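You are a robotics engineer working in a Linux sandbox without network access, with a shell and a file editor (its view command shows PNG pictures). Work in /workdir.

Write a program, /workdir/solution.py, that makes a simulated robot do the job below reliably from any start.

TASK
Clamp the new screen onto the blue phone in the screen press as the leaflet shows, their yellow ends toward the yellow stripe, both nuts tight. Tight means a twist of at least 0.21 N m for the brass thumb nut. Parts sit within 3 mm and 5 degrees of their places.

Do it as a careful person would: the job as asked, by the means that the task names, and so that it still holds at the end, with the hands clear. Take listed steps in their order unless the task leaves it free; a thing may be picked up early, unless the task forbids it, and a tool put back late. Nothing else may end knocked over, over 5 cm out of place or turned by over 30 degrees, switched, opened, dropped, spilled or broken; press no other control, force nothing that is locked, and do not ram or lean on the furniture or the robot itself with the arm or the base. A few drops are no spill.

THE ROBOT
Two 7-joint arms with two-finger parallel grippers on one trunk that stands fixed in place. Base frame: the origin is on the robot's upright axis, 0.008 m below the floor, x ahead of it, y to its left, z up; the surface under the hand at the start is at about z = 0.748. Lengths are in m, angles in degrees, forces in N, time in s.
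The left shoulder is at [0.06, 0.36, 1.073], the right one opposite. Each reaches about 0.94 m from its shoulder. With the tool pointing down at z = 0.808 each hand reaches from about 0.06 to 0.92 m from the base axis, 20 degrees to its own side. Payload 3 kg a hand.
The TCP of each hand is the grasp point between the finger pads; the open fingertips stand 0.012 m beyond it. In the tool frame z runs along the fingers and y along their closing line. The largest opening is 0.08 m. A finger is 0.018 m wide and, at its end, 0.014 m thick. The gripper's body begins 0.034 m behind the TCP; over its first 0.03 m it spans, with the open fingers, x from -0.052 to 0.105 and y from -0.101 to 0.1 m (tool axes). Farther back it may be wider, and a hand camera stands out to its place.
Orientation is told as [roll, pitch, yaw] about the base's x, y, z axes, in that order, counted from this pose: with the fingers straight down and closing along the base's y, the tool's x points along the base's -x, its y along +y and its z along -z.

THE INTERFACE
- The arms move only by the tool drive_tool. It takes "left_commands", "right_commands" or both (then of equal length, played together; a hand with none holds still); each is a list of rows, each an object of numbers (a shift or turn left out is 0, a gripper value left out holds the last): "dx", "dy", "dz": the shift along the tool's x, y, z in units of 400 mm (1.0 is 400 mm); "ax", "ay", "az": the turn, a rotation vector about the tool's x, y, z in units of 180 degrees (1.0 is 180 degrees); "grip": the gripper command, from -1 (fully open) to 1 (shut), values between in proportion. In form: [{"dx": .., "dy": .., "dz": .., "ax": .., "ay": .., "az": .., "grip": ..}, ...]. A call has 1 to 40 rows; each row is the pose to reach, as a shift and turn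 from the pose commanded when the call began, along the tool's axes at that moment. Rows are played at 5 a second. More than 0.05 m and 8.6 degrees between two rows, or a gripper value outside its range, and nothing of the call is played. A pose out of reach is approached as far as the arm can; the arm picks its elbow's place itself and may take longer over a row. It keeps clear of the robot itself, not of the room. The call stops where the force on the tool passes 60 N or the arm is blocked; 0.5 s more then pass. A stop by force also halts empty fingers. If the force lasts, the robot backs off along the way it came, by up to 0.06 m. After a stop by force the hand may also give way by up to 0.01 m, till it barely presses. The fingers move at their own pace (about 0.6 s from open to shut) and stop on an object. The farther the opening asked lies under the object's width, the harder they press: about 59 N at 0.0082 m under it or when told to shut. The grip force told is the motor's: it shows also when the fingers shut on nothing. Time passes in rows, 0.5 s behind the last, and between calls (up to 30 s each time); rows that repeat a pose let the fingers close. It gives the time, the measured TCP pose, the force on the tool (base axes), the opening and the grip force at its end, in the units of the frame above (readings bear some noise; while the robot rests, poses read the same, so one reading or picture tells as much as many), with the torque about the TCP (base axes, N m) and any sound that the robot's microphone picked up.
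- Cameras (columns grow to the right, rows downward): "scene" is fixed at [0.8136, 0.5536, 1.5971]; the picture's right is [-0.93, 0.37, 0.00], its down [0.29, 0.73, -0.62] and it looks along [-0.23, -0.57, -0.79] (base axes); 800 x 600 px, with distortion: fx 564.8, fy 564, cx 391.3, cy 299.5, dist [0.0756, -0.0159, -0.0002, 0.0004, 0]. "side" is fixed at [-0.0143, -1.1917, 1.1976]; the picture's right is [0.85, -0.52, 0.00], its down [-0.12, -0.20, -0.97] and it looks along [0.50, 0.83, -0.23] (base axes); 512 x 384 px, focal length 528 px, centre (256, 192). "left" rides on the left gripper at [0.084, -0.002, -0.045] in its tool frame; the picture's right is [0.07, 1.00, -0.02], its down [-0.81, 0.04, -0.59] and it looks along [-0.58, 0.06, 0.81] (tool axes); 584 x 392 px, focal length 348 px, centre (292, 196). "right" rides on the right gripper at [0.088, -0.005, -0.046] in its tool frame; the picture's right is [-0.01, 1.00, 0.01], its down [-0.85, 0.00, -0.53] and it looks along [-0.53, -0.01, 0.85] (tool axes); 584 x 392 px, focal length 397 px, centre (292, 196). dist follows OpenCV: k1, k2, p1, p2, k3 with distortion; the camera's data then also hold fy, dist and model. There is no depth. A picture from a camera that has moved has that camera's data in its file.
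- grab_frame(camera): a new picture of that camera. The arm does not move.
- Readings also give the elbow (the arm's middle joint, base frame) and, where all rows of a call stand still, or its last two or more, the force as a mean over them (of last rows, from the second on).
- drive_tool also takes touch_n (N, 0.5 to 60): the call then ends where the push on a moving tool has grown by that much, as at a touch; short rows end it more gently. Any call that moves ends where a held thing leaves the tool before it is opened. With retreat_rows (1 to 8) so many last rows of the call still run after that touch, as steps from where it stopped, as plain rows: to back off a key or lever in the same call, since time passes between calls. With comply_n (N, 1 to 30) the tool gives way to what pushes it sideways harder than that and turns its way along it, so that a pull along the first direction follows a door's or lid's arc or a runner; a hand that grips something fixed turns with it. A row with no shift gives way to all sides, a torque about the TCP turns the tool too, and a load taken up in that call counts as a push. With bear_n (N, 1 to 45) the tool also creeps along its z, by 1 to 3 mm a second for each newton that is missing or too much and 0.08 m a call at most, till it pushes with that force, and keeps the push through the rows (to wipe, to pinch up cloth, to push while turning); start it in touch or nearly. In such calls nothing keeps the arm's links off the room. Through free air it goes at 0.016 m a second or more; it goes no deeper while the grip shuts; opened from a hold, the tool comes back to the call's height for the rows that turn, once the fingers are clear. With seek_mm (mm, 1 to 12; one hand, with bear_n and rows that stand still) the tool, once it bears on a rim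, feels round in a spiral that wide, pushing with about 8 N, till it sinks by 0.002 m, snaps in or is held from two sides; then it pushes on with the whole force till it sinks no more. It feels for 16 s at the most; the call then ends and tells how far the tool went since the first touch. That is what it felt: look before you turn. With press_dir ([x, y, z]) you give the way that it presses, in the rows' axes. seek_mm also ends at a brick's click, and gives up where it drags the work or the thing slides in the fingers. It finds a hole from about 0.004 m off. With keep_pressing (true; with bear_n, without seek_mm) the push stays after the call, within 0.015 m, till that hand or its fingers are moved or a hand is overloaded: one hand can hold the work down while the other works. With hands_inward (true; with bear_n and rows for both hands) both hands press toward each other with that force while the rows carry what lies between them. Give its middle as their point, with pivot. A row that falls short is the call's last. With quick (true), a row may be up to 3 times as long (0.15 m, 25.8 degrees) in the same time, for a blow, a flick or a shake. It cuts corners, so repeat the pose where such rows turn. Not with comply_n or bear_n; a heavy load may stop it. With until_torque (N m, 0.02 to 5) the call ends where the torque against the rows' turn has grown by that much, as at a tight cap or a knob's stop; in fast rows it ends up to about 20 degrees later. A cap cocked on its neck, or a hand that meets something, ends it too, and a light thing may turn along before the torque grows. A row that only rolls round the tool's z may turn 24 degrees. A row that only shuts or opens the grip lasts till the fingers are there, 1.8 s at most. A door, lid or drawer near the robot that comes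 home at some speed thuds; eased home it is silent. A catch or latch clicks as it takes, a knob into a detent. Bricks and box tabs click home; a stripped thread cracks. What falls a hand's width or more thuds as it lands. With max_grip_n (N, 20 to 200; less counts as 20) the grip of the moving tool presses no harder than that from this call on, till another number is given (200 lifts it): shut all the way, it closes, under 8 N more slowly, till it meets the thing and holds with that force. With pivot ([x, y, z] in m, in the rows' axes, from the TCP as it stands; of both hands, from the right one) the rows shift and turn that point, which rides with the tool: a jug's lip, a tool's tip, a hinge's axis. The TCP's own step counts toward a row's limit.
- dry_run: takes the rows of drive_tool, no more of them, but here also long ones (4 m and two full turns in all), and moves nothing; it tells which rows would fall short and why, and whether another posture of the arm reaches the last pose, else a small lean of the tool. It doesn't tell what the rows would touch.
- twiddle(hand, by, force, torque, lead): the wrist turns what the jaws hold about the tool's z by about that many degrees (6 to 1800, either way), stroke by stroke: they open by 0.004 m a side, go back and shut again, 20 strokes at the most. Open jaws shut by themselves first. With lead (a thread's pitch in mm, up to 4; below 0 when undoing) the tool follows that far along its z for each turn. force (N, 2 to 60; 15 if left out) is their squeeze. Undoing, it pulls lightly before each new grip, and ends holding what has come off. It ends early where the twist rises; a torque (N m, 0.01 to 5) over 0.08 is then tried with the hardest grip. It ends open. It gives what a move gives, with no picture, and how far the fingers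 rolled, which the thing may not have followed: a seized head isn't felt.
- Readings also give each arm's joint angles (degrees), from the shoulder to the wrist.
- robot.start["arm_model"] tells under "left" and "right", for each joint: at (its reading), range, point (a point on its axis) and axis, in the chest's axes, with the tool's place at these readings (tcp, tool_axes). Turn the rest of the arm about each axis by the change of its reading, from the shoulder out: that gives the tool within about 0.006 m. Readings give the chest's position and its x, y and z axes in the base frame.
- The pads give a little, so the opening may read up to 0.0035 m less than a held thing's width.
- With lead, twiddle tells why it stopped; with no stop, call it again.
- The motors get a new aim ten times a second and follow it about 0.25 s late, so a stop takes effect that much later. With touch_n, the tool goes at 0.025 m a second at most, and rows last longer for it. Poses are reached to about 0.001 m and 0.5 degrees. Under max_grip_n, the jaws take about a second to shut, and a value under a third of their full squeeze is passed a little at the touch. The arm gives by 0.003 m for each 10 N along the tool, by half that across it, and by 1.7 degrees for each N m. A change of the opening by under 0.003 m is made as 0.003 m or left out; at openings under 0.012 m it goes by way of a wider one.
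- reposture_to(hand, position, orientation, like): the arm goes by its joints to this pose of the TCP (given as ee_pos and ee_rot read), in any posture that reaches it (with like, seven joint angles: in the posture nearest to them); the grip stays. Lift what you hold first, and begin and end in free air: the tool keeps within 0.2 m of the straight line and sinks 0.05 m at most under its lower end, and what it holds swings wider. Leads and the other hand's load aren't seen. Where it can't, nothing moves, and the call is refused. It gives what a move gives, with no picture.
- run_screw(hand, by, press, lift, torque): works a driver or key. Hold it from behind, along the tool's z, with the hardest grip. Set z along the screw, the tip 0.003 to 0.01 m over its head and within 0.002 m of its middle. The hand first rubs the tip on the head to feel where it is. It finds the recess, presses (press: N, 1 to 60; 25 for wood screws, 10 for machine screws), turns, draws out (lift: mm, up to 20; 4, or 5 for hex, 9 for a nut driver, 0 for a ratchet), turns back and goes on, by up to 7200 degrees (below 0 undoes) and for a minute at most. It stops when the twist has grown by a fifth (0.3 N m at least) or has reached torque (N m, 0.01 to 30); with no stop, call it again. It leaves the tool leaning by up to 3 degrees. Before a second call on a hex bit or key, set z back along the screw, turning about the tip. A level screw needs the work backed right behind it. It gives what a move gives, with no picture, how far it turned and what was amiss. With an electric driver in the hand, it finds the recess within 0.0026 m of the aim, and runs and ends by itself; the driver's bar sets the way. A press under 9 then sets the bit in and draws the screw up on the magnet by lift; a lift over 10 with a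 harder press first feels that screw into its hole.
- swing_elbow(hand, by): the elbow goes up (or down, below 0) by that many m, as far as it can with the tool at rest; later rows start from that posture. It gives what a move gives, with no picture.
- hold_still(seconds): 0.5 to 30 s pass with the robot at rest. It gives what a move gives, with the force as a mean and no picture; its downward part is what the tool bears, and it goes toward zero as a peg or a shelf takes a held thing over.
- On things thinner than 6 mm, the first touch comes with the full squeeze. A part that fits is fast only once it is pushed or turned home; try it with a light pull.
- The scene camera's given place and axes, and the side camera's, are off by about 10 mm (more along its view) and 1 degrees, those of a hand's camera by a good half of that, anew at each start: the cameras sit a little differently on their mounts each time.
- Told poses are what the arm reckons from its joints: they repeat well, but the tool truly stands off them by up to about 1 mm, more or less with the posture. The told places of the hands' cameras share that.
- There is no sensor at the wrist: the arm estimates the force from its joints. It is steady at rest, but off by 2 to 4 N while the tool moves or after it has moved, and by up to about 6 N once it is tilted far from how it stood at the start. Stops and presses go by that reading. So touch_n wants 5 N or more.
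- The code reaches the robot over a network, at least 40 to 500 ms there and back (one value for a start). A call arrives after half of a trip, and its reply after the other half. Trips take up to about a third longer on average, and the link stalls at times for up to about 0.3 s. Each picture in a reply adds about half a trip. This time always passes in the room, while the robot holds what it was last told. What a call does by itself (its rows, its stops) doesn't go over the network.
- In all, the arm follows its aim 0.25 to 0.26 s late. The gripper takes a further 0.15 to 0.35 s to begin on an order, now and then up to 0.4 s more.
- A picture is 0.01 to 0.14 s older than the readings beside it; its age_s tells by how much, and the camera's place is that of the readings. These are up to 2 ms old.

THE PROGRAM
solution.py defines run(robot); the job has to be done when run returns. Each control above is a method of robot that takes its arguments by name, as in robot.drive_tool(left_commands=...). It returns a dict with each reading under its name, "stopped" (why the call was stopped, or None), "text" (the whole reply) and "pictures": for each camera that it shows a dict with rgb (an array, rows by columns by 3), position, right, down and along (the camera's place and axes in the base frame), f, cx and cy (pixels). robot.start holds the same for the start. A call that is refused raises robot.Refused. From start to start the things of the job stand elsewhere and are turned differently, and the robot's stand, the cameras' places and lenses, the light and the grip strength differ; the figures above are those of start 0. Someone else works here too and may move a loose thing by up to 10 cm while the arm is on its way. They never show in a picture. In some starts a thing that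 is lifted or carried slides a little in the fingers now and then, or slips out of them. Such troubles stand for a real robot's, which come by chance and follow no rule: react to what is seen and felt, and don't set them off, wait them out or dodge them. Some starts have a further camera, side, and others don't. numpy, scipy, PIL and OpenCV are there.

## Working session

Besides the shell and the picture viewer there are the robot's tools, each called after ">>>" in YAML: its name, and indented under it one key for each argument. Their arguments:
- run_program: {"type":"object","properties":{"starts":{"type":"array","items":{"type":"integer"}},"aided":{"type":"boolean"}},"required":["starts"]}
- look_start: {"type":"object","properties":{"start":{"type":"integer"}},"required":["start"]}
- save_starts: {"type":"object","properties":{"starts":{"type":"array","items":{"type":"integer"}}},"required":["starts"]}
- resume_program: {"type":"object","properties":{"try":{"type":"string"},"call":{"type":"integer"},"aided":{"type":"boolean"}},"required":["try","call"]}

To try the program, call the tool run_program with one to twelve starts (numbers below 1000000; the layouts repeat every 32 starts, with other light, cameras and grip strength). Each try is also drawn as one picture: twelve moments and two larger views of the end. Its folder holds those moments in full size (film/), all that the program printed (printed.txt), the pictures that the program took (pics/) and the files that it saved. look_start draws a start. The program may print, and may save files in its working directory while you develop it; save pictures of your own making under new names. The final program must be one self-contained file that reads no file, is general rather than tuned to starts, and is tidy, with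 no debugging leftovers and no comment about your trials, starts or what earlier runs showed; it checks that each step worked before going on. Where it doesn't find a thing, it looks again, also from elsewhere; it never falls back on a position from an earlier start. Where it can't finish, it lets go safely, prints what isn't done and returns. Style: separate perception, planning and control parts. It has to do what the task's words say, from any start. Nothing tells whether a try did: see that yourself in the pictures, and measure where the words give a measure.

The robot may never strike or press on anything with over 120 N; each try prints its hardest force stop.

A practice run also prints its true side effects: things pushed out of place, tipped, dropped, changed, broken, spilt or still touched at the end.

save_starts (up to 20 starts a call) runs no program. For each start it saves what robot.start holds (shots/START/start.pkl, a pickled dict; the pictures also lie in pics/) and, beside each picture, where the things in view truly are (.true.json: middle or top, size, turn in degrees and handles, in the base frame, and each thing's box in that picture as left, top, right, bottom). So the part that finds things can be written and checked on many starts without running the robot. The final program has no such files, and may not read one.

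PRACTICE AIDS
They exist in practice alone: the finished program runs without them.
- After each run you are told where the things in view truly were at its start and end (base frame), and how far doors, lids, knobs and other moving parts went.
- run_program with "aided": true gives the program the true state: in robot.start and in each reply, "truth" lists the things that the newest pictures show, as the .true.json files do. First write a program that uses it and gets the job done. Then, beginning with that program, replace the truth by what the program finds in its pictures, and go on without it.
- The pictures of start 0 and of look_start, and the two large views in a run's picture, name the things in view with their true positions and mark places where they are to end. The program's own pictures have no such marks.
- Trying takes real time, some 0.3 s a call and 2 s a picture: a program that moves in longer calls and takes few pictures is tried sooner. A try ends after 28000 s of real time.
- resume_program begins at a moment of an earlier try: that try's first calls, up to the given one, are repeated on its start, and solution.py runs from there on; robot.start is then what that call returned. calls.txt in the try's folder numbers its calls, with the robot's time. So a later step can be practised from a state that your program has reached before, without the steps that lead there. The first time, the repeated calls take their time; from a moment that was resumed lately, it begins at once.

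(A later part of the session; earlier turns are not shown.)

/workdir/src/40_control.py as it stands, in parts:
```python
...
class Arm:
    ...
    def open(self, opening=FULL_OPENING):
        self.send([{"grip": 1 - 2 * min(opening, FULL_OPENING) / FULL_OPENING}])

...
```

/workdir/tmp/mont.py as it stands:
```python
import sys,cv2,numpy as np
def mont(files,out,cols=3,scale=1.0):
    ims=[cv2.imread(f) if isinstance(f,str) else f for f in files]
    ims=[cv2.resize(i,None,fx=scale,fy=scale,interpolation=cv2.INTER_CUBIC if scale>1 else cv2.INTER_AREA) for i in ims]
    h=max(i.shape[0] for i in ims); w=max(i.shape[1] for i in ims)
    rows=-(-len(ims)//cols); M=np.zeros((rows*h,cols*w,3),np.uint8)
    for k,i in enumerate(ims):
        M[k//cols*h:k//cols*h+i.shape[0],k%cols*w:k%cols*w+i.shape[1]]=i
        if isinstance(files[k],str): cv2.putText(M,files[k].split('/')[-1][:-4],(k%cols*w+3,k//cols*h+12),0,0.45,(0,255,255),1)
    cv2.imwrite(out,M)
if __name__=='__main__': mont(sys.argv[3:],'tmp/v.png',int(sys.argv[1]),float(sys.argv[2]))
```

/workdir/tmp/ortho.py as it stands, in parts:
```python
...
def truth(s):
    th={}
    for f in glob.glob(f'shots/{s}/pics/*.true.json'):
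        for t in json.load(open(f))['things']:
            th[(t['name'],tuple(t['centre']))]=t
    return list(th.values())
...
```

```bash
cd /workdir && cat src/20_vision.py src/25_find.py
```

```text
# =============================================================================
# Perception: cameras and the fitting of shapes to pictures
# =============================================================================

def finger_solids(opening):
    """Tips and shanks of both fingers, as convex pieces in the tool frame."""
    tip = [(x, y, z) for x in (-9, 9) for y in (0, 14) for z in (-7, 12)]
    shank = [(x, y, z) for x in (-10.5, 10.5)
             for y, z in ((5, -7), (14, 5), (26, -18), (26, -34), (12, -34))]
    return [(np.array(piece) * MM + (0, opening / 2, 0)) * (1, side, 1)
            for piece in (tip, shank) for side in (-1, 1)]


def told_camera_pose(picture):
    axes = np.column_stack([picture["right"], picture["down"], picture["along"]])
    pose = shift(*picture["position"])
    pose[:3, :3] = Rotation.from_matrix(axes).as_matrix()
    return pose


class HandCamera:
    """A camera's told mount, and how far the camera and its arm truly stand off."""

    def __init__(self, picture, tool):
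        self.told_mount = inv(tool) @ told_camera_pose(picture)
        self.mount_error = np.eye(4)
        self.arm_error = np.eye(4)

    @property
    def mount(self):
        return self.told_mount @ self.mount_error


def ridges(grey):
    return cv2.morphologyEx(grey, cv2.MORPH_BLACKHAT, np.ones((5, 5), np.uint8))


def without_print(grey):
    return cv2.morphologyEx(cv2.blur(grey, (3, 3)), cv2.MORPH_CLOSE, np.ones((7, 7), np.uint8))


CHANNELS = {
    "red": lambda r, g, b: 150 * (r - g) / (r + g + 30),
    "brass": lambda r, g, b: 120 * (r - b) / (r + b + 30),
    "blue": lambda r, g, b: 150 * (b - g) / (b + g + 30),
    "yellow": lambda r, g, b: 0.25 * (r + g) - 0.5 * b,
    "white": lambda r, g, b: 0.5 * (r + b),
    "light": lambda r, g, b: 0.5 * (r + g),
    "dark": lambda r, g, b: -g,
    "hole": lambda r, g, b: -r,
    "line": lambda r, g, b: ridges((r + g + b) / 3),
    "paper": lambda r, g, b: without_print(2 * r - g),
}


class View:
    """One picture of a hand camera."""

    def __init__(self, picture, camera, opening):
        self.rgb = np.asarray(picture["rgb"], np.uint8)
        self.camera, self.opening = camera, opening
        self.told = told_camera_pose(picture)
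        self.focal = np.array([picture["f"], picture.get("fy", picture["f"])])
        self.centre = np.array([picture["cx"], picture["cy"]]) - 0.5
        self.channels = {}

    @property
    def pose(self):
        return self.camera.arm_error @ self.told @ self.camera.mount_error

    def channel(self, name):
        if name not in self.channels:
            self.channels[name] = CHANNELS[name](*cv2.split(self.rgb.astype(np.float32)))
        return self.channels[name]

    def pixels(self, points):
        """Where points in the camera's own frame show."""
        return points[..., :2] / np.maximum(points[..., 2:], 0.005) * self.focal + self.centre

    def project(self, points):
        return self.pixels(carry(inv(self.pose), points))

    def cast(self, pixels, z):
        """Where the rays through these pixels meet the level z."""
        pose = self.pose
        rays = np.c_[(pixels - self.centre) / self.focal, np.ones(len(pixels))] @ pose[:3, :3].T
        return place_of(pose) + rays * (z - pose[2, 3]) / np.minimum(rays[:, 2:], -0.01)

    def shows(self, pixels):
        """Which pixels lie in the picture and beside the hand's own fingers."""
        height, width = self.rgb.shape[:2]
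        shown = ((pixels > 3) & (pixels < (width - 4, height - 4))).all(axis=1)
        to_camera = inv(self.camera.mount)
        for solid in finger_solids(self.opening):
            shown &= ~covered(pixels, self.pixels(carry(to_camera, solid)), 6)
        return shown


def hull_of(pixels):
    """Indices of the convex hull's corners, and the outward normal of each side."""
    order = cv2.convexHull(pixels.astype(np.float32), returnPoints=False)[:, 0]
    sides = unit(pixels[np.roll(order, -1)] - pixels[order])
    return order, np.c_[sides[:, 1], -sides[:, 0]]


def covered(pixels, corners, margin=0.0):
    """Which pixels lie within a margin of the convex hull of these corners."""
    order, normals = hull_of(corners)
    return (pixels @ normals.T - dot(corners[order], normals) <= margin).all(axis=1)


def silhouette(view, shape, to_camera, spacing=4.0):
    """Model points along the shape's outline in a view, with outward pixel normals."""
    images = [view.pixels(carry(to_camera, solid)) for solid in shape.solids]
    all_points, all_normals = [], []
    for solid, image in zip(shape.solids, images):
        order, normals = hull_of(image)
        following = np.roll(order, -1)
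        lengths = norm(image[following] - image[order], axis=1)
        ends = np.cumsum(lengths)
        count = int(np.clip(ends[-1] / spacing, 36, 120))
        steps = (np.arange(count) + 0.5) * ends[-1] / count
        side = np.searchsorted(ends, steps)
        share = ((ends[side] - steps) / np.maximum(lengths[side], 1e-9))[:, None]
        points = solid[order[side]] * share + solid[following[side]] * (1 - share)
        outside = view.pixels(carry(to_camera, points)) + 2 * normals[side]
        free = np.ones(count, bool)
        for other in images:
            if other is not image:
                free &= ~covered(outside, other)
        all_points.append(points[free])
        all_normals.append(normals[side][free])
    return np.vstack(all_points), np.vstack(all_normals)


def expected_edges(view, shape, to_camera):
    """Yield (channel, model points, outward pixel normals) for the edges in view."""
    if shape.channel:
        yield (shape.channel, *silhouette(view, shape, to_camera))
    for mark in shape.marks:
        points = carry(to_camera, mark.points)
        if dot(unit(points.mean(axis=0)), unit(to_camera[:3, 2])) < -0.25:
            ahead = carry(to_camera, mark.points + 0.1 * MM * mark.tangents)
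            along = unit(view.pixels(ahead) - view.pixels(points))
            yield mark.channel, mark.points, np.c_[-along[:, 1], along[:, 0]]


def search_edges(view, channel, pixels, normals, reach):
    """How far along each normal the best edge lies, and whether there is one."""
    steps = np.arange(-reach - 2.5, reach + 2.6, 0.5)
    lines = (pixels[:, None] + normals[:, None] * steps[:, None]).astype(np.float32)
    profiles = cv2.remap(view.channel(channel), lines[..., 0], lines[..., 1],
                         cv2.INTER_LINEAR, borderMode=cv2.BORDER_REPLICATE)
    if channel == "line":
        strength = -8 * gaussian_filter1d(profiles, 1.7, axis=1, order=2)
    else:
        strength = -2 * gaussian_filter1d(profiles, 1.5, axis=1, order=1)
    before, here, after = strength[:, 3:-5], strength[:, 4:-4], strength[:, 5:-3]
    steps = steps[4:-4]
    peaks = (here > before) & (here >= after) & (here > 2.5)
    best = (peaks * here / (1 + (steps / reach) ** 2)).argmax(axis=1)
    chosen = np.arange(len(best)), best
    bend = np.minimum(before[chosen] - 2 * here[chosen] + after[chosen], -1e-6)
    fraction = np.clip(0.25 * (before[chosen] - after[chosen]) / bend, -0.5, 0.5)
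    return steps[best] + fraction, peaks[chosen]


class EdgeMatch:
    """The edges that a picture has near those expected of a shape."""

    def __init__(self, view, shape, to_camera, reach):
        self.view = view
        self.expected = self.shown = 0
        rows = [np.zeros((0, 7))]
        for channel, points, normals in expected_edges(view, shape, to_camera):
            pixels = view.pixels(carry(to_camera, points))
            shown = view.shows(pixels)
            self.expected += len(shown)
            self.shown += shown.sum()
            if shown.any():
                points, pixels, normals = points[shown], pixels[shown], normals[shown]
                offsets, found = search_edges(view, channel, pixels, normals, reach)
                rows.append(np.c_[points, pixels + normals * offsets[:, None], normals][found])
        self.points, self.edges, self.normals = np.split(np.vstack(rows), [3, 5], axis=1)

    def misses(self, to_camera):
        return dot(self.view.pixels(carry(to_camera, self.points)) - self.edges, self.normals)

    def hits(self, to_camera, tolerance=1.2):
        return (abs(self.misses(to_camera)) < tolerance).sum()


def fit_edges(shape, views, placements, spread, reaches, start=None):
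    """Find the parameters at which a shape's edges lie on those of the pictures.

    placements(parameters) gives the map from the shape to each view's camera.
    The parameters are expected within their spread of zero. Each reach (in
    pixels) is one round of edge search and robust Gauss-Newton steps. Returns
    the parameters and, per view, the counts of edge points hit, shown and in all.
    """
    spread = np.asarray(spread, float)
    values = np.zeros(len(spread)) if start is None else np.array(start, float)

    def misses(matches, values):
        return np.concatenate([m.misses(p) for m, p in zip(matches, placements(values))])

    for reach in reaches:
        matches = [EdgeMatch(v, shape, p, reach) for v, p in zip(views, placements(values))]
        miss = misses(matches, values)
        slopes = np.column_stack([(misses(matches, values + 1e-3 * nudge) - miss) / 1e-3
                                  for nudge in np.diag(spread)])
        step = np.zeros(len(spread))
        for width in np.array([1, 0.5, 0.25, 0.25]) * reach:
            weighted = slopes.T / (1 + ((miss + slopes @ step) / width) ** 2)
            step = -np.linalg.solve(weighted @ slopes + np.eye(len(spread)),
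                                    weighted @ miss + values / spread)
        values = values + step * spread
    counts = [(m.hits(p), m.shown, m.expected) for m, p in zip(matches, placements(values))]
    return values, np.array(counts, float)


LYING_FLAT = (15, 15, 0.3, 0.05, 0.05, 20)
AT_ANY_HEIGHT = (15, 15, 15, 0.3, 0.3, 20)
ANY_WAY = (15, 15, 15, 20, 20, 20)


def fit_thing(thing, views, spread=LYING_FLAT, reaches=(7, 4, 2, 2), least_shown=0.4):
    """The thing, moved to where the pictures show it best."""
    to_cameras = np.array([inv(view.pose) for view in views])
    to_middle = shift(*thing.middle)

    def moved(values):
        return to_middle @ motion(values) @ inv(to_middle) @ thing.pose

    values, counts = fit_edges(
        thing.shape, views, lambda values: to_cameras @ moved(values) @ scaling(thing.scale),
        spread, reaches)
    hits, shown, expected = counts.T
    support = hits.sum() / max(shown.sum(), least_shown * expected.max(), 1)
    return Thing(thing.shape, moved(values), thing.scale, support)


# =============================================================================
# Perception: finding the things
# =============================================================================

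def colour_masks(view, colour):
    """A strict and a lenient mask, or more, of the pixels of one colour."""
    r, g, b = cv2.split(cv2.GaussianBlur(view.rgb.astype(np.float32), (0, 0), 0.8))
    if colour == "red":
        return [(r - g > share * r + 4) & (r > b) for share in (0.4, 0.22)]
    if colour == "yellow":
        return [(g - b > share * g + 4) & (g > 0.62 * r) & (r > 0.95 * g) for share in (0.5, 0.27)]
    if colour == "wood":
        return [(r - b > share * r + 4) & (g > 0.55 * r) & (r > g) for share in (0.4, 0.25)]
    if colour == "blue":
        return [(b - g > share * b + 3) & (b > r) for share in (0.25, 0.12)]
    return [g < share * np.median(g) for share in (0.35, 0.5, 0.65, 0.8)]


def blobs(view, colour, least_area=25):
    """The pixel outlines of the patches of one colour."""
    for mask in colour_masks(view, colour):
        mask = cv2.morphologyEx(mask.astype(np.uint8), cv2.MORPH_OPEN, np.ones((3, 3), np.uint8))
        for outline in cv2.findContours(mask, cv2.RETR_LIST, cv2.CHAIN_APPROX_NONE)[0]:
            if -cv2.contourArea(outline, oriented=True) >= least_area:
                yield outline[:, 0].astype(float)


@dataclass
class Patch:
    """The tightest rectangle round a blob that is cast onto a level."""
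    middle: np.ndarray
    length: float
    width: float
    yaw: float
    area: float

    @classmethod
    def of(cls, points):
        flat = (points[:, :2] / MM).astype(np.float32)
        middle, (one, other), yaw = cv2.minAreaRect(flat)
        return cls(np.array(middle) * MM, max(one, other) * MM, min(one, other) * MM,
                   yaw + 90 * (other > one), cv2.contourArea(flat) * MM * MM)

    def pose(self, z, yaw=0.0):
        return shift(*self.middle, z) @ turn(z=self.yaw + yaw)


def press_guesses(view, z):
    """Presses suggested by a small yellow arrow that lies before a yellow stripe."""
    outlines = [view.cast(blob, z) for blob in blobs(view, "yellow")]
    patches = [Patch.of(outline) for outline in outlines]
    stripes = [p for p in patches if 30 * MM < p.length < 150 * MM and p.width < 17 * MM]
    for outline, patch in zip(outlines, patches):
        if 50 * MM * MM < patch.area < 260 * MM * MM and patch.length < 30 * MM:
            arrow = outline[:, :2].mean(axis=0)
            for stripe in stripes:
                across = turn(z=stripe.yaw)[:2, 1]
                gap = dot(stripe.middle - arrow, across)
                scale = abs(gap) / ((STRIPE_X - ARROW_X) * MM)
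                if 0.75 < scale < 1.3 and norm(stripe.middle - arrow) < 1.3 * abs(gap):
                    pose = shift(*arrow, z) @ turn(z=stripe.yaw + 90 * np.sign(gap))
                    yield Thing(PRESS, pose @ shift(x=-ARROW_X * MM * scale), scale)


def find_press(view, z):
    """The press as one view shows it if its plate lies at z, or None."""
    fits = [fit_thing(guess, [view], (15, 15, 8, 0.5, 0.5, 10), least_shown=0.6)
            for guess in press_guesses(view, z)]
    return max((fit for fit in fits if fit.support > 0.5),
               key=lambda fit: fit.support, default=None)


def calibrate_on_press(views, z):
    """Find the press, and with it how the cameras truly sit; z is its rough height.

    Landmarks from single views give a first solution, which the edges of all
    views then refine. The cameras are corrected in place.
    """
    sightings = [(view, find_press(view, z)) for view in views]
    sightings = [(view, press) for view, press in sightings if press]
    if not sightings:
        return None
    typical = np.median([press.middle for _, press in sightings], axis=0)
    first = min((press for _, press in sightings), key=lambda p: norm(p.middle - typical))
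    sightings = [(v, p) for v, p in sightings if distance(p.pose, first.pose) < 0.08]
    views = [view for view, _ in sightings]
    cameras = list(dict.fromkeys(view.camera for view in views))
    level = shift(*place_of(first.pose)) @ turn(z=yaw_of(first.pose))
    spread = np.array([30, 30, 20, 10, 0.1] + [5, 5, 5, 0.6, 0.6, 0.6, 0.1, 0.1, 0.1] * len(cameras))

    def adopt(values):
        for camera, own in zip(cameras, values[5:].reshape(-1, 9)):
            camera.mount_error, camera.arm_error = motion(own[:6]), shift(*own[6:] * MM)
        return Thing(PRESS, level @ motion([*values[:3], 0, 0, values[3]]), 1 + values[4])

    def placements(values):
        model = adopt(values).model
        return [inv(view.pose) @ model for view in views]

    landmarks = np.array([(0, 0, 0), (ARROW_X, 0, 0), (STRIPE_X, 55, 0), (STRIPE_X, -55, 0)]) * MM
    seen = np.array([view.project(carry(press.model, landmarks)) for view, press in sightings])

    def landmark_misses(values):
        shown = [v.pixels(carry(p, landmarks)) for v, p in zip(views, placements(values))]
        return np.r_[(shown - seen).ravel(), values / spread]

    rough = least_squares(landmark_misses, np.zeros(len(spread)), x_scale=spread, loss="soft_l1")
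    values, counts = fit_edges(PRESS, views, placements, spread, (4, 2, 2), rough.x)
    press = adopt(values)
    press.support = counts[:, 0].sum() / counts[:, 1].sum()
    return press
```

```bash
cd /workdir && cat src/30_space.py src/40_control.py; cat tmp/survey.py tmp/lib.py
```

```text
# =============================================================================
# Planning: reach, room and routes
# =============================================================================

UPPER_ARM, FOREARM, WRIST_OFFSET, HAND_LENGTH = 0.3266, 0.3928, 0.088, 0.207
FOREARM_KINK = np.radians(12.13)    # between the forearm's axis and the elbow-wrist line


@dataclass
class Posture:
    """How an arm stands, elbow up, at each of several tool poses."""
    slack: np.ndarray       # how much farther the wrist could reach
    bend: np.ndarray        # the angle between forearm and tool
    roll: np.ndarray        # the last joint's angle
    spare_roll: np.ndarray  # the roll that swinging the elbow out would add
    wrist: np.ndarray
    forearm: np.ndarray


class Reach:
    """What one arm can reach, and how comfortably."""

    def __init__(self, side, start):
        joints = start["arm_model"][side]
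        self.side = side
        self.shoulder = np.add(start["chest position"], joints["point"][0])
        self.roll_middle = np.mean(joints["range"][6])
        self.roll_span = np.ptp(joints["range"][6]) / 2
        self.roll_sense = 1 if side == "left" else -1

    def posture(self, tools):
        fingers = tools[..., :3, 2]
        flange = place_of(tools) - HAND_LENGTH * fingers
        forearm = flange - self.shoulder
        for _ in range(5):
            outward = unit(forearm - fingers * dot(forearm, fingers)[..., None])
            wrist = flange - WRIST_OFFSET * outward
            span = norm(wrist - self.shoulder, axis=-1)
            line = unit(wrist - self.shoulder)
            cosine = (span ** 2 + FOREARM ** 2 - UPPER_ARM ** 2) / (2 * span * FOREARM)
            dip = np.arccos(np.clip(cosine, -1, 1)) + FOREARM_KINK
            above = unit(UP - line * line[..., 2:])
            forearm = line * np.cos(dip)[..., None] - above * np.sin(dip)[..., None]
        bend = np.degrees(np.arctan2(dot(forearm, outward), dot(forearm, fingers)))
        spin = np.arctan2(-dot(outward, tools[..., :3, 1]), -dot(outward, tools[..., :3, 0]))
        roll = wrap(self.roll_sense * np.degrees(spin), self.roll_middle)
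        return Posture(UPPER_ARM + FOREARM - span, bend, roll, 0.7 * np.degrees(dip),
                       wrist, forearm)

    def strain(self, tools):
        """A cost that grows toward the arm's limits and is infinite beyond them."""
        posture = self.posture(tools)
        roll_left = self.roll_span - abs(posture.roll - self.roll_middle)
        within = ((posture.slack > 4 * MM) & (posture.slack < 0.51) & (posture.bend > 14)
                  & (roll_left + posture.spare_roll > 14))
        cost = (np.clip(1 - posture.slack / 0.02, 0, 1) + np.clip(1 - posture.bend / 35, 0, 1) * 4
                + np.clip(1 - roll_left / 12, 0, 4) * 2)
        return np.where(within, cost, np.inf)


def lattice(xs, ys, zs):
    return np.array(list(itertools.product(xs, ys, zs)), float) * MM


def finger_points(shut, opened):
    """Points on the fingers, over their travel between two openings."""
    travel = (opened - shut) / 2 / MM
    across = np.linspace(-9, 9, 5)
    finger = np.vstack([lattice(across, np.linspace(0, travel + 14, 6), (12, 6, 0)),
                        lattice(across * 1.15, (8, travel + 18), (-4,)),
                        lattice(across * 1.15, (10, travel + 22), (-11,)),
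                        lattice(across * 1.15, (13, 20, travel + 26), (-18, -26))])
    finger[:, 1] += shut / 2
    return np.vstack([finger, finger * (1, -1, 1)])


def hand_points(mount):
    """Points on the gripper's body, its camera and the wrist's last link."""
    wide = np.linspace(-103, 103, 19)
    camera = carry(mount, lattice((-13, 0, 13), (-13, 0, 13), (0, -13, -26)))
    stalk = np.linspace((0.03, 0, -0.085), camera.mean(axis=0) + 6 * MM * UP, 5)
    return np.vstack([lattice((-19, -6, 6, 19), wide, (-34,)),
                      lattice((-22, 22), wide, (-48, -64)),
                      lattice((-26, 0, 26), wide[::3], (-100,)),
                      lattice((-52, -38), (-18, -6, 6, 18), (-43, -56, -69, -82)),
                      lattice((-44, 0, 44), (-90, -44, 0, 44), (-105, -150)),
                      camera, stalk])


def forearm_points(tools, posture):
    """Points under the wrist and the forearm."""
    ball = np.vstack([at_height(circle(55, corners=8), -10), at_height(circle(33, corners=5), -45),
                      [(0, 0, -0.055)]])
    sideways = 0.07 * unit(np.cross(posture.forearm, tools[..., :3, 2]))
    centres = np.stack([posture.wrist - back * posture.forearm + side * sideways
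                        for back in (-0.03, 0.05, 0.13) for side in (-1, 0, 1)], axis=-2)
    return (centres[..., None, :] + ball).reshape(*tools.shape[:-2], -1, 3)


def part_points(part):
    """Points all over a part, in its own frame and at its true size."""
    solids = part.shape.solids
    spokes = [np.linspace(solid, np.roll(solid, 1, axis=0), 12).reshape(-1, 3) for solid in solids]
    return np.unique(np.round(np.vstack(spokes) * part.scale / 0.004) * 0.004, axis=0)


def footprints(thing):
    """Yield (outline, top, extra margin) for the columns of space that a thing fills."""
    corners = carry(thing.model, thing.shape.corners)
    if thing.shape is LEAFLET:
        foot, top = corners[::2], corners[1::2]
        for share in np.linspace(0, 1, 30):
            line = foot + share * (top - foot)
            yield np.vstack([line, top])[:, :2], line[0, 2] + 0.01, 4 * MM
    elif thing.shape in (BOTTLE_CAP, POT_LID):
        yield circle(TALL_RADIUS, *thing.middle[:2]), corners[:, 2].min(), 2 * MM
        yield corners[:, :2], corners[:, 2].max(), 2 * MM
    else:
        for solid in thing.shape.solids:
            corners = carry(thing.model, solid)
            yield corners[:, :2], corners[:, 2].max(), 0.0


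class Room:
    """Height maps of the bench, with every thing widened by one of three margins."""

    CORNER, CELLS = np.array([0.0, -0.95]), (1350, 1900)
    SNUG, SAFE, WIDE = 1.5 * MM, 6 * MM, 16 * MM

    def __init__(self, things, bench_z):
        columns = sorted((c for thing in things for c in footprints(thing)), key=lambda c: c[1])
        self.maps = {}
        for margin in (self.SNUG, self.SAFE, self.WIDE):
            heights = self.maps[margin] = np.full(self.CELLS, bench_z, np.float32)
            for outline, top, extra in columns:
                cells = np.round((outline - self.CORNER) / MM).astype(np.int32)
                hull = cv2.convexHull(cells[:, ::-1].copy())
                cv2.fillConvexPoly(heights, hull, float(top))
                cv2.polylines(heights, [hull], True, float(top), int(2 * (margin + extra) / MM))

    def headroom(self, points, margin):
        """How far the lowest of each set of points stays above what lies under it."""
        cells = np.clip(((points[..., :2] - self.CORNER) / MM + 0.5).astype(int),
                        0, np.subtract(self.CELLS, 1))
        return (points[..., 2] - self.maps[margin][cells[..., 0], cells[..., 1]]).min(axis=-1)


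def sweep(start, end, yaw_change=None):
    """Tool poses along a line, with lean and yaw changing evenly, a row's step apart."""
    (lean, yaw), (end_lean, end_yaw) = lean_and_yaw(start), lean_and_yaw(end)
    yaw_change = wrap(end_yaw - yaw, yaw_change or 0.0)
    count = int(max(distance(start, end) / 0.035,
                    np.hypot(norm(end_lean - lean), yaw_change) / 7.2)) + 1
    return [tool_pose(place_of(start) + share * (place_of(end) - place_of(start)),
                      lean + share * (end_lean - lean), yaw + share * yaw_change)
            for share in np.arange(1, count + 1) / count]


def spin_between(reach, roll, goal):
    """The yaw change that takes the last joint to its angle at the goal, not through its stop."""
    return reach.roll_sense * float(reach.posture(goal).roll - roll)


def is_roomy(room, reach, tools, body):
    """Whether hand, load and forearm are well clear of everything at these poses."""
    posture = reach.posture(tools)
    return ((room.headroom(carry(tools, body), room.WIDE) > 10 * MM)
            & (room.headroom(forearm_points(tools, posture), room.SAFE) > 5 * MM))


def plan_route(room, reach, start, roll, goal, body):
    """The lowest clear way: up, across and down, drawn in toward the shoulder if need be."""
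    spin = spin_between(reach, roll, goal)
    lowest = min(start[2, 3], goal[2, 3])
    fallback = None
    for drawn_in, rise in itertools.product((0, 0.06, 0.14), (0, 0.03, 0.06, 0.1, 0.14, 0.19)):
        first, last = (shift(z=max(lowest + rise - pose[2, 3], 0)) @ pose for pose in (start, goal))
        across = np.array([first] + sweep(first, last, spin))
        inward = unit((reach.shoulder - place_of(across)) * (1, 1, 0))
        bow = np.sin(np.linspace(0, np.pi, len(across)))[:, None]
        across[:, :3, 3] += drawn_in * bow * inward
        halves = np.array([blend(a, b, 0.5) for a, b in zip(across, across[1:])])
        posture = reach.posture(across)
        if is_roomy(room, reach, np.vstack([across[1:-1], halves]), body).all():
            if posture.slack.min() > 0 and posture.bend.min() > 8:
                return [*across, goal]
            fallback = fallback or [*across, goal]
    if fallback is None:
        raise Setback(f"the {reach.side} hand has no clear way")
    return fallback


def plan_viewpoint(room, reach, mount, target, range_, yaws):
    """The easiest tool pose, at one of these yaws, whose camera looks down on the target."""
    leans = [lean for lean in itertools.product(range(-40, 41, 10), repeat=2) if norm(lean) < 43]
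    tools = np.array([tool_pose((0, 0, 0), lean, yaw) for lean in leans for yaw in yaws])
    sight = mount @ turn(x=5)
    tools[:, :3, 3] = target - carry(tools @ sight, range_ * UP)[:, 0]
    slant = 180 - tilt_of(tools @ sight)
    cost = reach.strain(tools) + (slant / 30) ** 2 + ((180 - tilt_of(tools)) / 40) ** 2
    body = np.vstack([hand_points(mount), finger_points(0.08, 0.08)])
    cost[~is_roomy(room, reach, tools, body) | (slant > 55)] = np.inf
    return tools[cost.argmin()] if np.isfinite(cost.min()) else None


# =============================================================================
# Control
# =============================================================================

FULL_OPENING = 0.08


def told_tool_pose(readings, side):
    pose = shift(*readings[f"{side}_ee_pos"])
    pose[:3, :3] = Rotation.from_euler("xyz", readings[f"{side}_ee_rot"], degrees=True).as_matrix()
    return pose @ FINGERS_DOWN


def in_steps(start, poses):
    """The same way, filled in so that no step is longer than a row may be."""
    steps = []
    for end in poses:
        size = max(distance(start, end) / 0.04, angle_between(start, end) / 8.2)
        if size > 1e-3:
            count = int(size) + 1
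            steps += [blend(start, end, (i + 1) / count) for i in range(count)]
        start = end
    return steps


class Arm:
    """One arm with its gripper and camera, driven in poses of the base frame."""

    ROWS_PER_CALL = 21

    def __init__(self, robot, side):
        self.robot, self.side = robot, side
        self.readings = robot.start
        self.reach = Reach(side, robot.start)
        self.told_aim = told_tool_pose(robot.start, side)
        self.camera = HandCamera(robot.start["pictures"][side], self.told_aim)

    def reading(self, name):
        return np.asarray(self.readings[f"{self.side}_{name}"], float)

    @property
    def pose(self):
        return self.camera.arm_error @ told_tool_pose(self.readings, self.side)

    @property
    def aim(self):
        """The pose last commanded, from which the rows of the next call count."""
        return self.camera.arm_error @ self.told_aim

    @aim.setter
    def aim(self, pose):
        self.told_aim = inv(self.camera.arm_error) @ pose

    @property
    def opening(self):
        return float(self.reading("opening"))

    @property
    def roll(self):
        return self.reading("joint angles")[6]

    def look(self):
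        picture = self.robot.grab_frame(camera=self.side)["pictures"][self.side]
        return View(picture, self.camera, self.opening)

    def send(self, rows, **options):
        self.readings = self.robot.drive_tool(**{f"{self.side}_commands": rows}, **options)
        return self.readings["stopped"]

    def row(self, pose):
        step = inv(self.aim) @ pose
        values = np.r_[place_of(step) / 0.4, Rotation.from_matrix(step[:3, :3]).as_rotvec() / np.pi]
        return dict(zip(("dx", "dy", "dz", "ax", "ay", "az"), values.tolist()))

    def follow(self, poses, in_contact=False, **options):
        """Drive through these poses; returns why the arm stopped early, or None.

        The commanded pose can't be read. It is kept here, and drawn toward the
        measured pose whenever nothing pushes the tool off it.
        """
        steps = in_steps(self.aim, poses)
        for first in range(0, len(steps), self.ROWS_PER_CALL):
            leg = steps[first:first + self.ROWS_PER_CALL]
            stopped = self.send([self.row(pose) for pose in leg], **options)
            if stopped or distance(self.pose, leg[-1]) > 6 * MM \
                    or angle_between(self.pose, leg[-1]) > 3:
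                self.aim = self.pose
                return stopped or "the arm fell short"
            self.aim = blend(leg[-1], self.pose, 0.0 if in_contact else 0.35)
        return None

    def open(self, opening=FULL_OPENING):
        self.send([{"grip": 1 - 2 * min(opening, FULL_OPENING) / FULL_OPENING}])

    def shut(self, force):
        for _ in range(3):
            self.send([{"grip": 1.0}], max_grip_n=force)
            if self.reading("grip_force") > 0.5 * force:
                return


import pickle
def run(robot):
    log=[]
    arms={s:Arm(robot,s) for s in SIDES}
    def look(a,tag):
        r=robot.grab_frame(camera=a.side); log.append(dict(side=a.side,tag=tag,pic=r['pictures'][a.side],truth=r.get('truth'),q=a.reading('joint angles'),tool=told_tool_pose(a.readings,a.side)))
        return View(r['pictures'][a.side],a.camera,a.opening)
    views=[View(robot.start['pictures'][s],arms[s].camera,.08) for s in SIDES]
    def go(a,g):
        st=a.follow(sweep(a.aim,g,spin_between(a.reach,a.roll,g)))
        if st: print(a.side,st)
    def sp(a,x,y,z,pitch,yaw): k=a.reach.roll_sense; return tool_pose((x,y*k,z),(0,0),yaw*k)@turn(y=pitch)
    park=(.42,.47,1.08,22,0)
    for a in arms.values(): go(a,sp(a,*park)); views.append(look(a,'survey'))
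    for a in arms.values():
        for p in ((.42,.14,1.08,22,0),(.64,.16,1.06,10,0),(.66,.40,1.06,10,0)):
            go(a,sp(a,*p)); views.append(look(a,'survey'))
        go(a,sp(a,*park))
    press=calibrate_on_press(views,.756); print(press.pose[:3,3],yaw_of(press.pose),press.scale,press.support)
    room=Room([press,Thing(LEAFLET,press.pose@shift(.04,-.075,-.016),1.2)],press.pose[2,3]+.125)
    room=Room([Thing(LEAFLET,press.pose@shift(.04,-.075,-.016),1.2)],press.pose[2,3]+.12)
    for m in room.maps.values(): np.maximum(m,press.pose[2,3]+.12,out=m)
    for a in arms.values():
        k=-a.reach.roll_sense; body=np.vstack([hand_points(a.camera.mount),finger_points(.08,.08)])
        for yaw in (-50,30,105,180):
            g=plan_viewpoint(room,a.reach,a.camera.mount,carry(press.model,np.array([.03,0,0]))[0],.26,[yaw*k])
            if g is None: print('none',a.side,yaw); continue
            st=a.follow(plan_route(room,a.reach,a.aim,a.roll,g,body)); po=a.reach.posture(g)
            print(a.side,yaw,st,a.reading('joint angles'),round(float(po.bend)),round(float(po.roll)),round(float(po.slack),3)); views.append(look(a,'press'))
        a.follow(plan_route(room,a.reach,a.aim,a.roll,sp(a,*park),body))
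    press=calibrate_on_press(views,press.pose[2,3]); print(press.pose[:3,3],yaw_of(press.pose),press.scale,press.support)
    st=dict(robot.start); st['pictures']={s:st['pictures'][s] for s in SIDES}
    pickle.dump((st,log),open('views.pkl','wb'))
import glob,sys,pickle,json,time,types
sys.path.insert(0,'/workdir/tmp')
from mont import mont
for _f in sorted(glob.glob('/workdir/src/[0-8]*.py')): exec(compile(open(_f).read(),_f,'exec'))
np.set_printoptions(precision=3,suppress=True,linewidth=200)
def rpose(d,h):
    T=shift(*d[h+'_ee_pos']); T[:3,:3]=Rotation.from_euler('xyz',d[h+'_ee_rot'],degrees=True).as_matrix(); return T@FINGERS_DOWN
def draw(view,things,k=1):
    im=cv2.resize(view.rgb[...,::-1],None,fx=k,fy=k,interpolation=cv2.INTER_CUBIC)
    for t in things:
        tc=inv(view.pose)@t.model
        for ch,P,n in expected_edges(view,t.shape,tc):
            u=view.pixels(carry(tc,P)); sh=view.shows(u); o,f=search_edges(view,ch,u.clip(-100,900),n,2)
            for p,s,g in zip(u,sh,f&(abs(o)<1.2)):
                if abs(p).max()<2000: cv2.circle(im,tuple(int(round(a)) for a in (p+.5)*k-.5),0 if k<2 else 1,(255,0,0) if not s else (0,255,0) if g else (0,0,255),-1)
    return im
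```

View /workdir/start0/pics/000_scene.png

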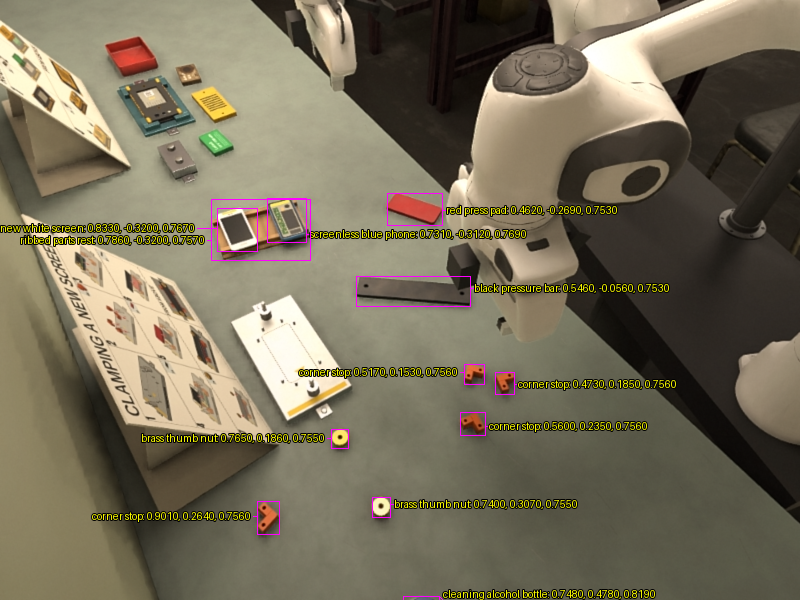

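```bash
cd /workdir && ls runs/008_start0 runs/008_start0/pics | head -50; cat runs/008_start0/printed.txt; cat tmp/mont.py; cat tmp/ortho.py | head -40
```

```text
runs/008_start0:
calls.txt
film
film.png
pics
printed.txt
solution.py
views.pkl

runs/008_start0/pics:
000_left.json
000_left.png
000_right.json
000_right.png
000_scene.json
000_scene.png
000_side.json
000_side.png
002_left.json
002_left.png
005_right.json
005_right.png
007_left.json
007_left.png
010_left.json
010_left.png
012_left.json
012_left.png
016_right.json
016_right.png
018_right.json
018_right.png
021_right.json
021_right.png
025_left.json
025_left.png
030_right.json
030_right.png
032_right.json
032_right.png
[0.80375893 0.00120273 0.77008789] 102.39706151328657 0.9013460781537885 0.7375201288244766
left -50 None [ 9.6 39.7  6.5 83.1 19.8 63.7 54.9] 65 53 0.085
none left 30
none left 105
none left 180
none right -50
right 30 None [31.5 63.3 13.6 44.6 -2.6 52.8  6.6] 54 2 0.008
right 105 None [ 29.3  60.7  15.9  49.3 -23.   36.2 -57.8] 35 -65 0.014
none right 180
[0.80163088 0.0079113  0.76587069] 102.43413235573446 0.9096921447011697 0.8004836759371221
import sys,cv2,numpy as np
def mont(files,out,cols=3,scale=1.0):
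    ims=[cv2.imread(f) if isinstance(f,str) else f for f in files]
    ims=[cv2.resize(i,None,fx=scale,fy=scale,interpolation=cv2.INTER_CUBIC if scale>1 else cv2.INTER_AREA) for i in ims]
    h=max(i.shape[0] for i in ims); w=max(i.shape[1] for i in ims)
    rows=-(-len(ims)//cols); M=np.zeros((rows*h,cols*w,3),np.uint8)
    for k,i in enumerate(ims):
        M[k//cols*h:k//cols*h+i.shape[0],k%cols*w:k%cols*w+i.shape[1]]=i
        if isinstance(files[k],str): cv2.putText(M,files[k].split('/')[-1][:-4],(k%cols*w+3,k//cols*h+12),0,0.45,(0,255,255),1)
    cv2.imwrite(out,M)
if __name__=='__main__': mont(sys.argv[3:],'tmp/v.png',int(sys.argv[1]),float(sys.argv[2]))
import pickle, json, numpy as np, glob, cv2, sys
sys.path.insert(0,'tmp')
from mont import mont
def proj(c,P):
    d=P-c['position']; z=d@c['along']; x=d@c['right']/z; y=d@c['down']/z
    if 'dist' in c:
        k1,k2,p1,p2,k3=c['dist']; r=x*x+y*y; k=1+k1*r+k2*r*r+k3*r**3
        x,y=x*k+2*p1*x*y+p2*(r+2*x*x), y*k+p1*(r+2*y*y)+2*p2*x*y
        z=np.where(r>1.5,-1,z)
    return np.where(z>0,c['f']*x+c['cx'],-10),c.get('fy',c['f'])*y+c['cy']
def truth(s):
    th={}
    for f in glob.glob(f'shots/{s}/pics/*.true.json'):
        for t in json.load(open(f))['things']:
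            th[(t['name'],tuple(t['centre']))]=t
    return list(th.values())
if __name__=='__main__':
  ims=[]
  for s in range(32):
    d=pickle.load(open(f'shots/{s}/start.pkl','rb')); th=truth(s)
    z=[t for t in th if 'pad' in t['name']][0]['foot_top_z'][0]
    res=.0025
    X,Y=np.meshgrid(np.arange(1.05,.25,-res),np.arange(.6,-.65,-res),indexing='ij')
    P=np.stack([X,Y,X*0+z+.012],-1); c=d['pictures']['scene']
    u,v=proj(c,P); im=cv2.remap(c['rgb'],u.astype('f4'),v.astype('f4'),cv2.INTER_LINEAR)[...,::-1].copy()
    px=lambda x,y:(int((.6-y)/res),int((1.05-x)/res))
    for sy in (.36,-.36): cv2.circle(im,px(.06,sy),int(.80/res),(255,0,255),1)
    for t in th:
        if 'bottle' in t['name'] or 'pot' in t['name']: cv2.circle(im,px(*t['centre'][:2]),int(.036/res),(255,255,0),1)
    cv2.putText(im,f'{s} z={z} L={[t for t in th if "phone" in t["name"]][0]["size"][0]}',(3,14),0,.5,(0,255,255),1)
    ims.append(im)
  mont(ims[:16],'tmp/v.png',4); mont(ims[16:],'tmp/v2.png',4)
```

```bash
cd /workdir && rm -f tmp/v.png tmp/v2.png; python3 tmp/mont.py 4 0.75 $(ls runs/008_start0/pics/*_left.png runs/008_start0/pics/*_right.png) 
```

```text
(no output)
```

View /workdir/tmp/v.png

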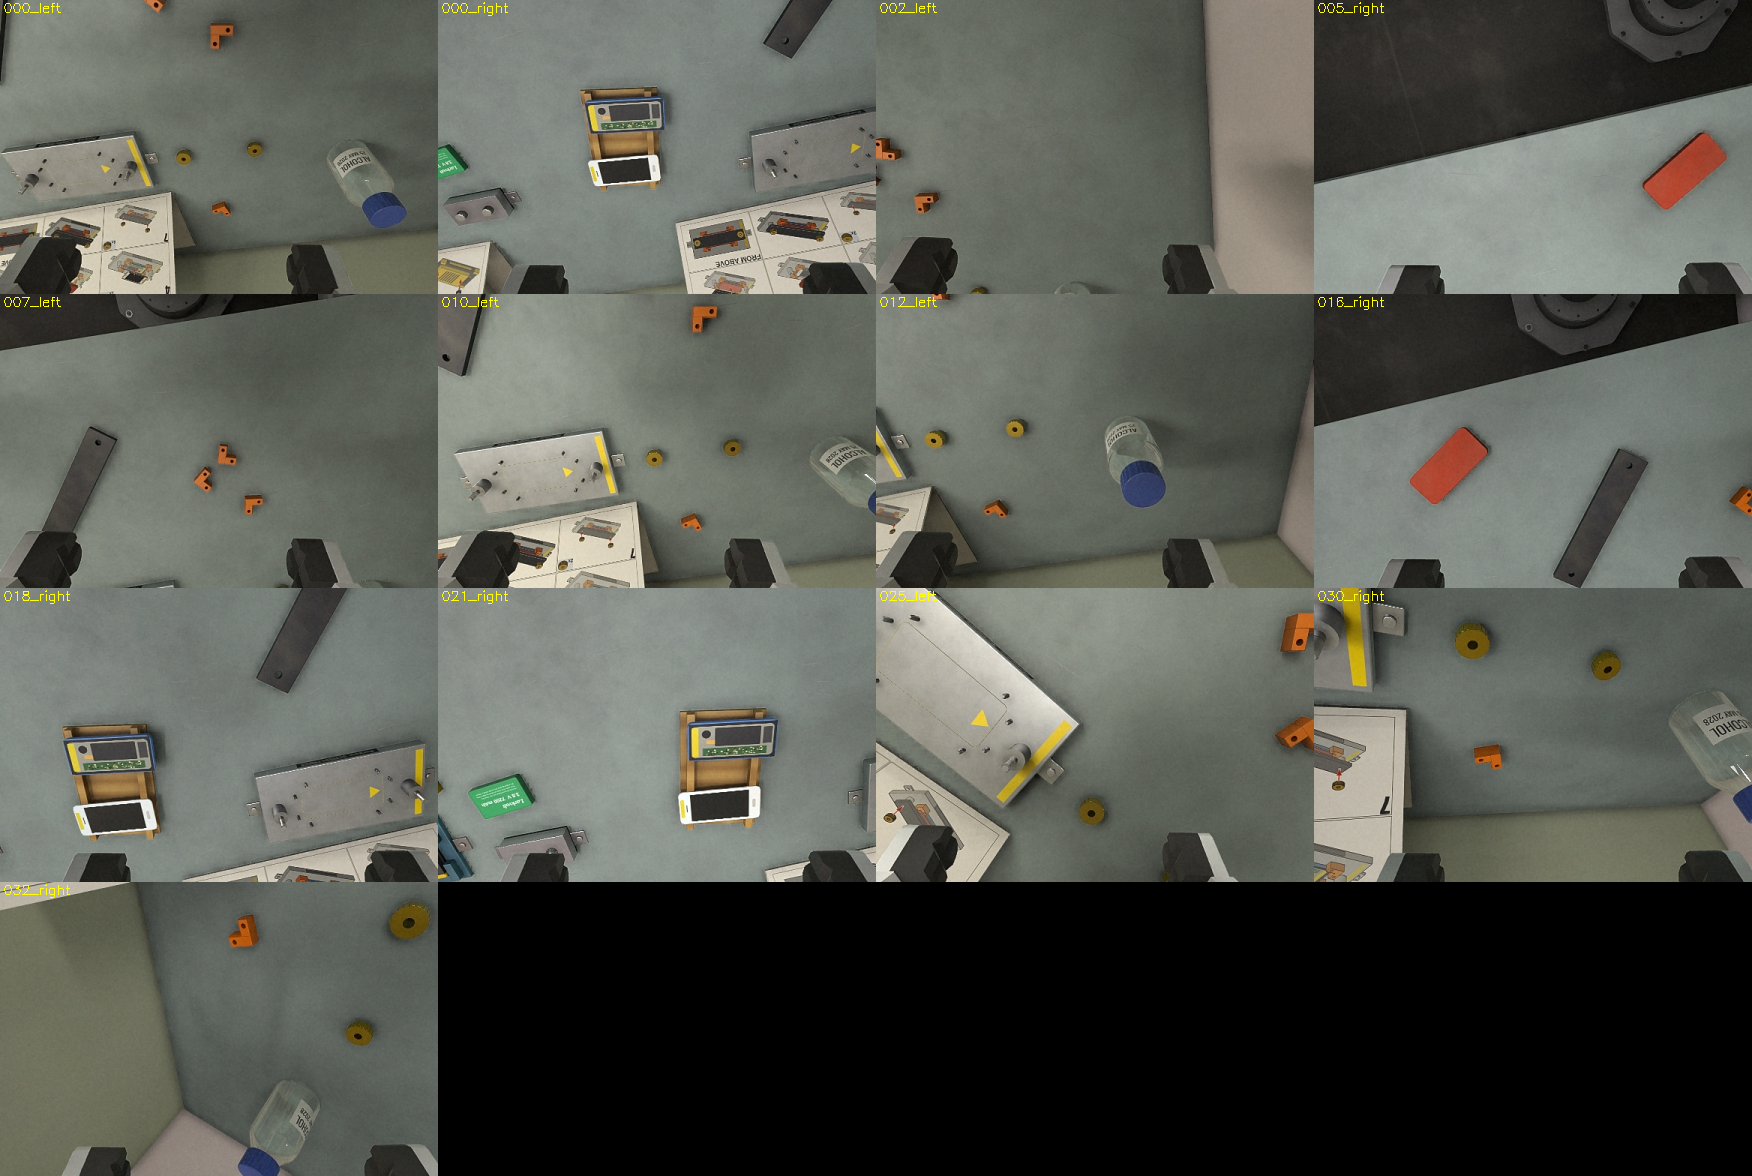

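```bash
cd /workdir && sed -i 's/carry(tools @ sight, range_ \* UP)\[:, 0\]/place_of(tools @ sight @ shift(z=range_))/' src/30_space.py && cat > tmp/t.py <<'E'
from lib import *
from ortho import truth
import collections
c=collections.Counter()
for s in range(32):
    c.update({t['name'] for t in truth(s)})
print(c)
for t in truth(0):
    if 'stop' not in t['name'] and 'nut' not in t['name']: print({k:v for k,v in t.items() if k!='box'})
st,log=pickle.load(open('runs/008_start0/views.pkl','rb'))
print(log[3]['truth'].keys() if isinstance(log[3]['truth'],dict) else log[3]['truth'][:2])
E
python3 tmp/t.py
```

```text
Counter({'brass thumb nut': 32, 'red press pad': 32, 'new white screen': 32, 'screenless blue phone': 32, 'corner stop': 32, 'black pressure bar': 32, 'ribbed parts rest': 29, 'cleaning alcohol bottle': 19, 'cotton bud pot': 15, 'steel thumb screw': 6, 'new green battery pack': 6, 'leaflet': 5})
{'name': 'screenless blue phone', 'centre': [0.731, -0.312, 0.769], 'size': [0.115, 0.054, 0.007], 'yaw': 93.0, 'tilt': 0, 'foot_top_z': [0.766, 0.773]}
{'name': 'new white screen', 'centre': [0.833, -0.32, 0.767], 'size': [0.115, 0.054, 0.003], 'yaw': 96.0, 'tilt': 0, 'foot_top_z': [0.766, 0.769]}
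{'name': 'red press pad', 'centre': [0.462, -0.269, 0.753], 'size': [0.113, 0.052, 0.009], 'yaw': 134.0, 'tilt': 0, 'foot_top_z': [0.748, 0.758]}
{'name': 'black pressure bar', 'centre': [0.546, -0.056, 0.753], 'size': [0.215, 0.044, 0.009], 'yaw': -25.0, 'tilt': 0, 'foot_top_z': [0.748, 0.758]}
{'name': 'ribbed parts rest', 'centre': [0.786, -0.32, 0.757], 'size': [0.113, 0.179, 0.017], 'yaw': -88.0, 'tilt': 0, 'foot_top_z': [0.748, 0.766]}
{'name': 'cleaning alcohol bottle', 'centre': [0.748, 0.478, 0.819], 'size': [0.07, 0.07, 0.142], 'yaw': -53.0, 'tilt': 0, 'foot_top_z': [0.748, 0.89]}
[{'name': 'corner stop', 'centre': [0.901, 0.264, 0.756], 'size': [0.029, 0.029, 0.015], 'yaw': 121.0, 'tilt': 0, 'foot_top_z': [0.749, 0.763]}, {'name': 'corner stop', 'centre': [0.517, 0.153, 0.756], 'size': [0.029, 0.029, 0.015], 'yaw': -127.0, 'tilt': 0, 'foot_top_z': [0.749, 0.763]}]
```

>>> save_starts:
  starts: [32,33,36,39]

```text
shots/32: start.pkl, pics/000_scene.true.json, pics/000_right.true.json, pics/000_left.true.json, pics/000_side.true.json
shots/33: start.pkl, pics/000_scene.true.json, pics/000_right.true.json, pics/000_left.true.json, pics/000_side.true.json
shots/36: start.pkl, pics/000_scene.true.json, pics/000_right.true.json, pics/000_left.true.json, pics/000_side.true.json
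shots/39: start.pkl, pics/000_scene.true.json, pics/000_right.true.json, pics/000_left.true.json, pics/000_side.true.json
```

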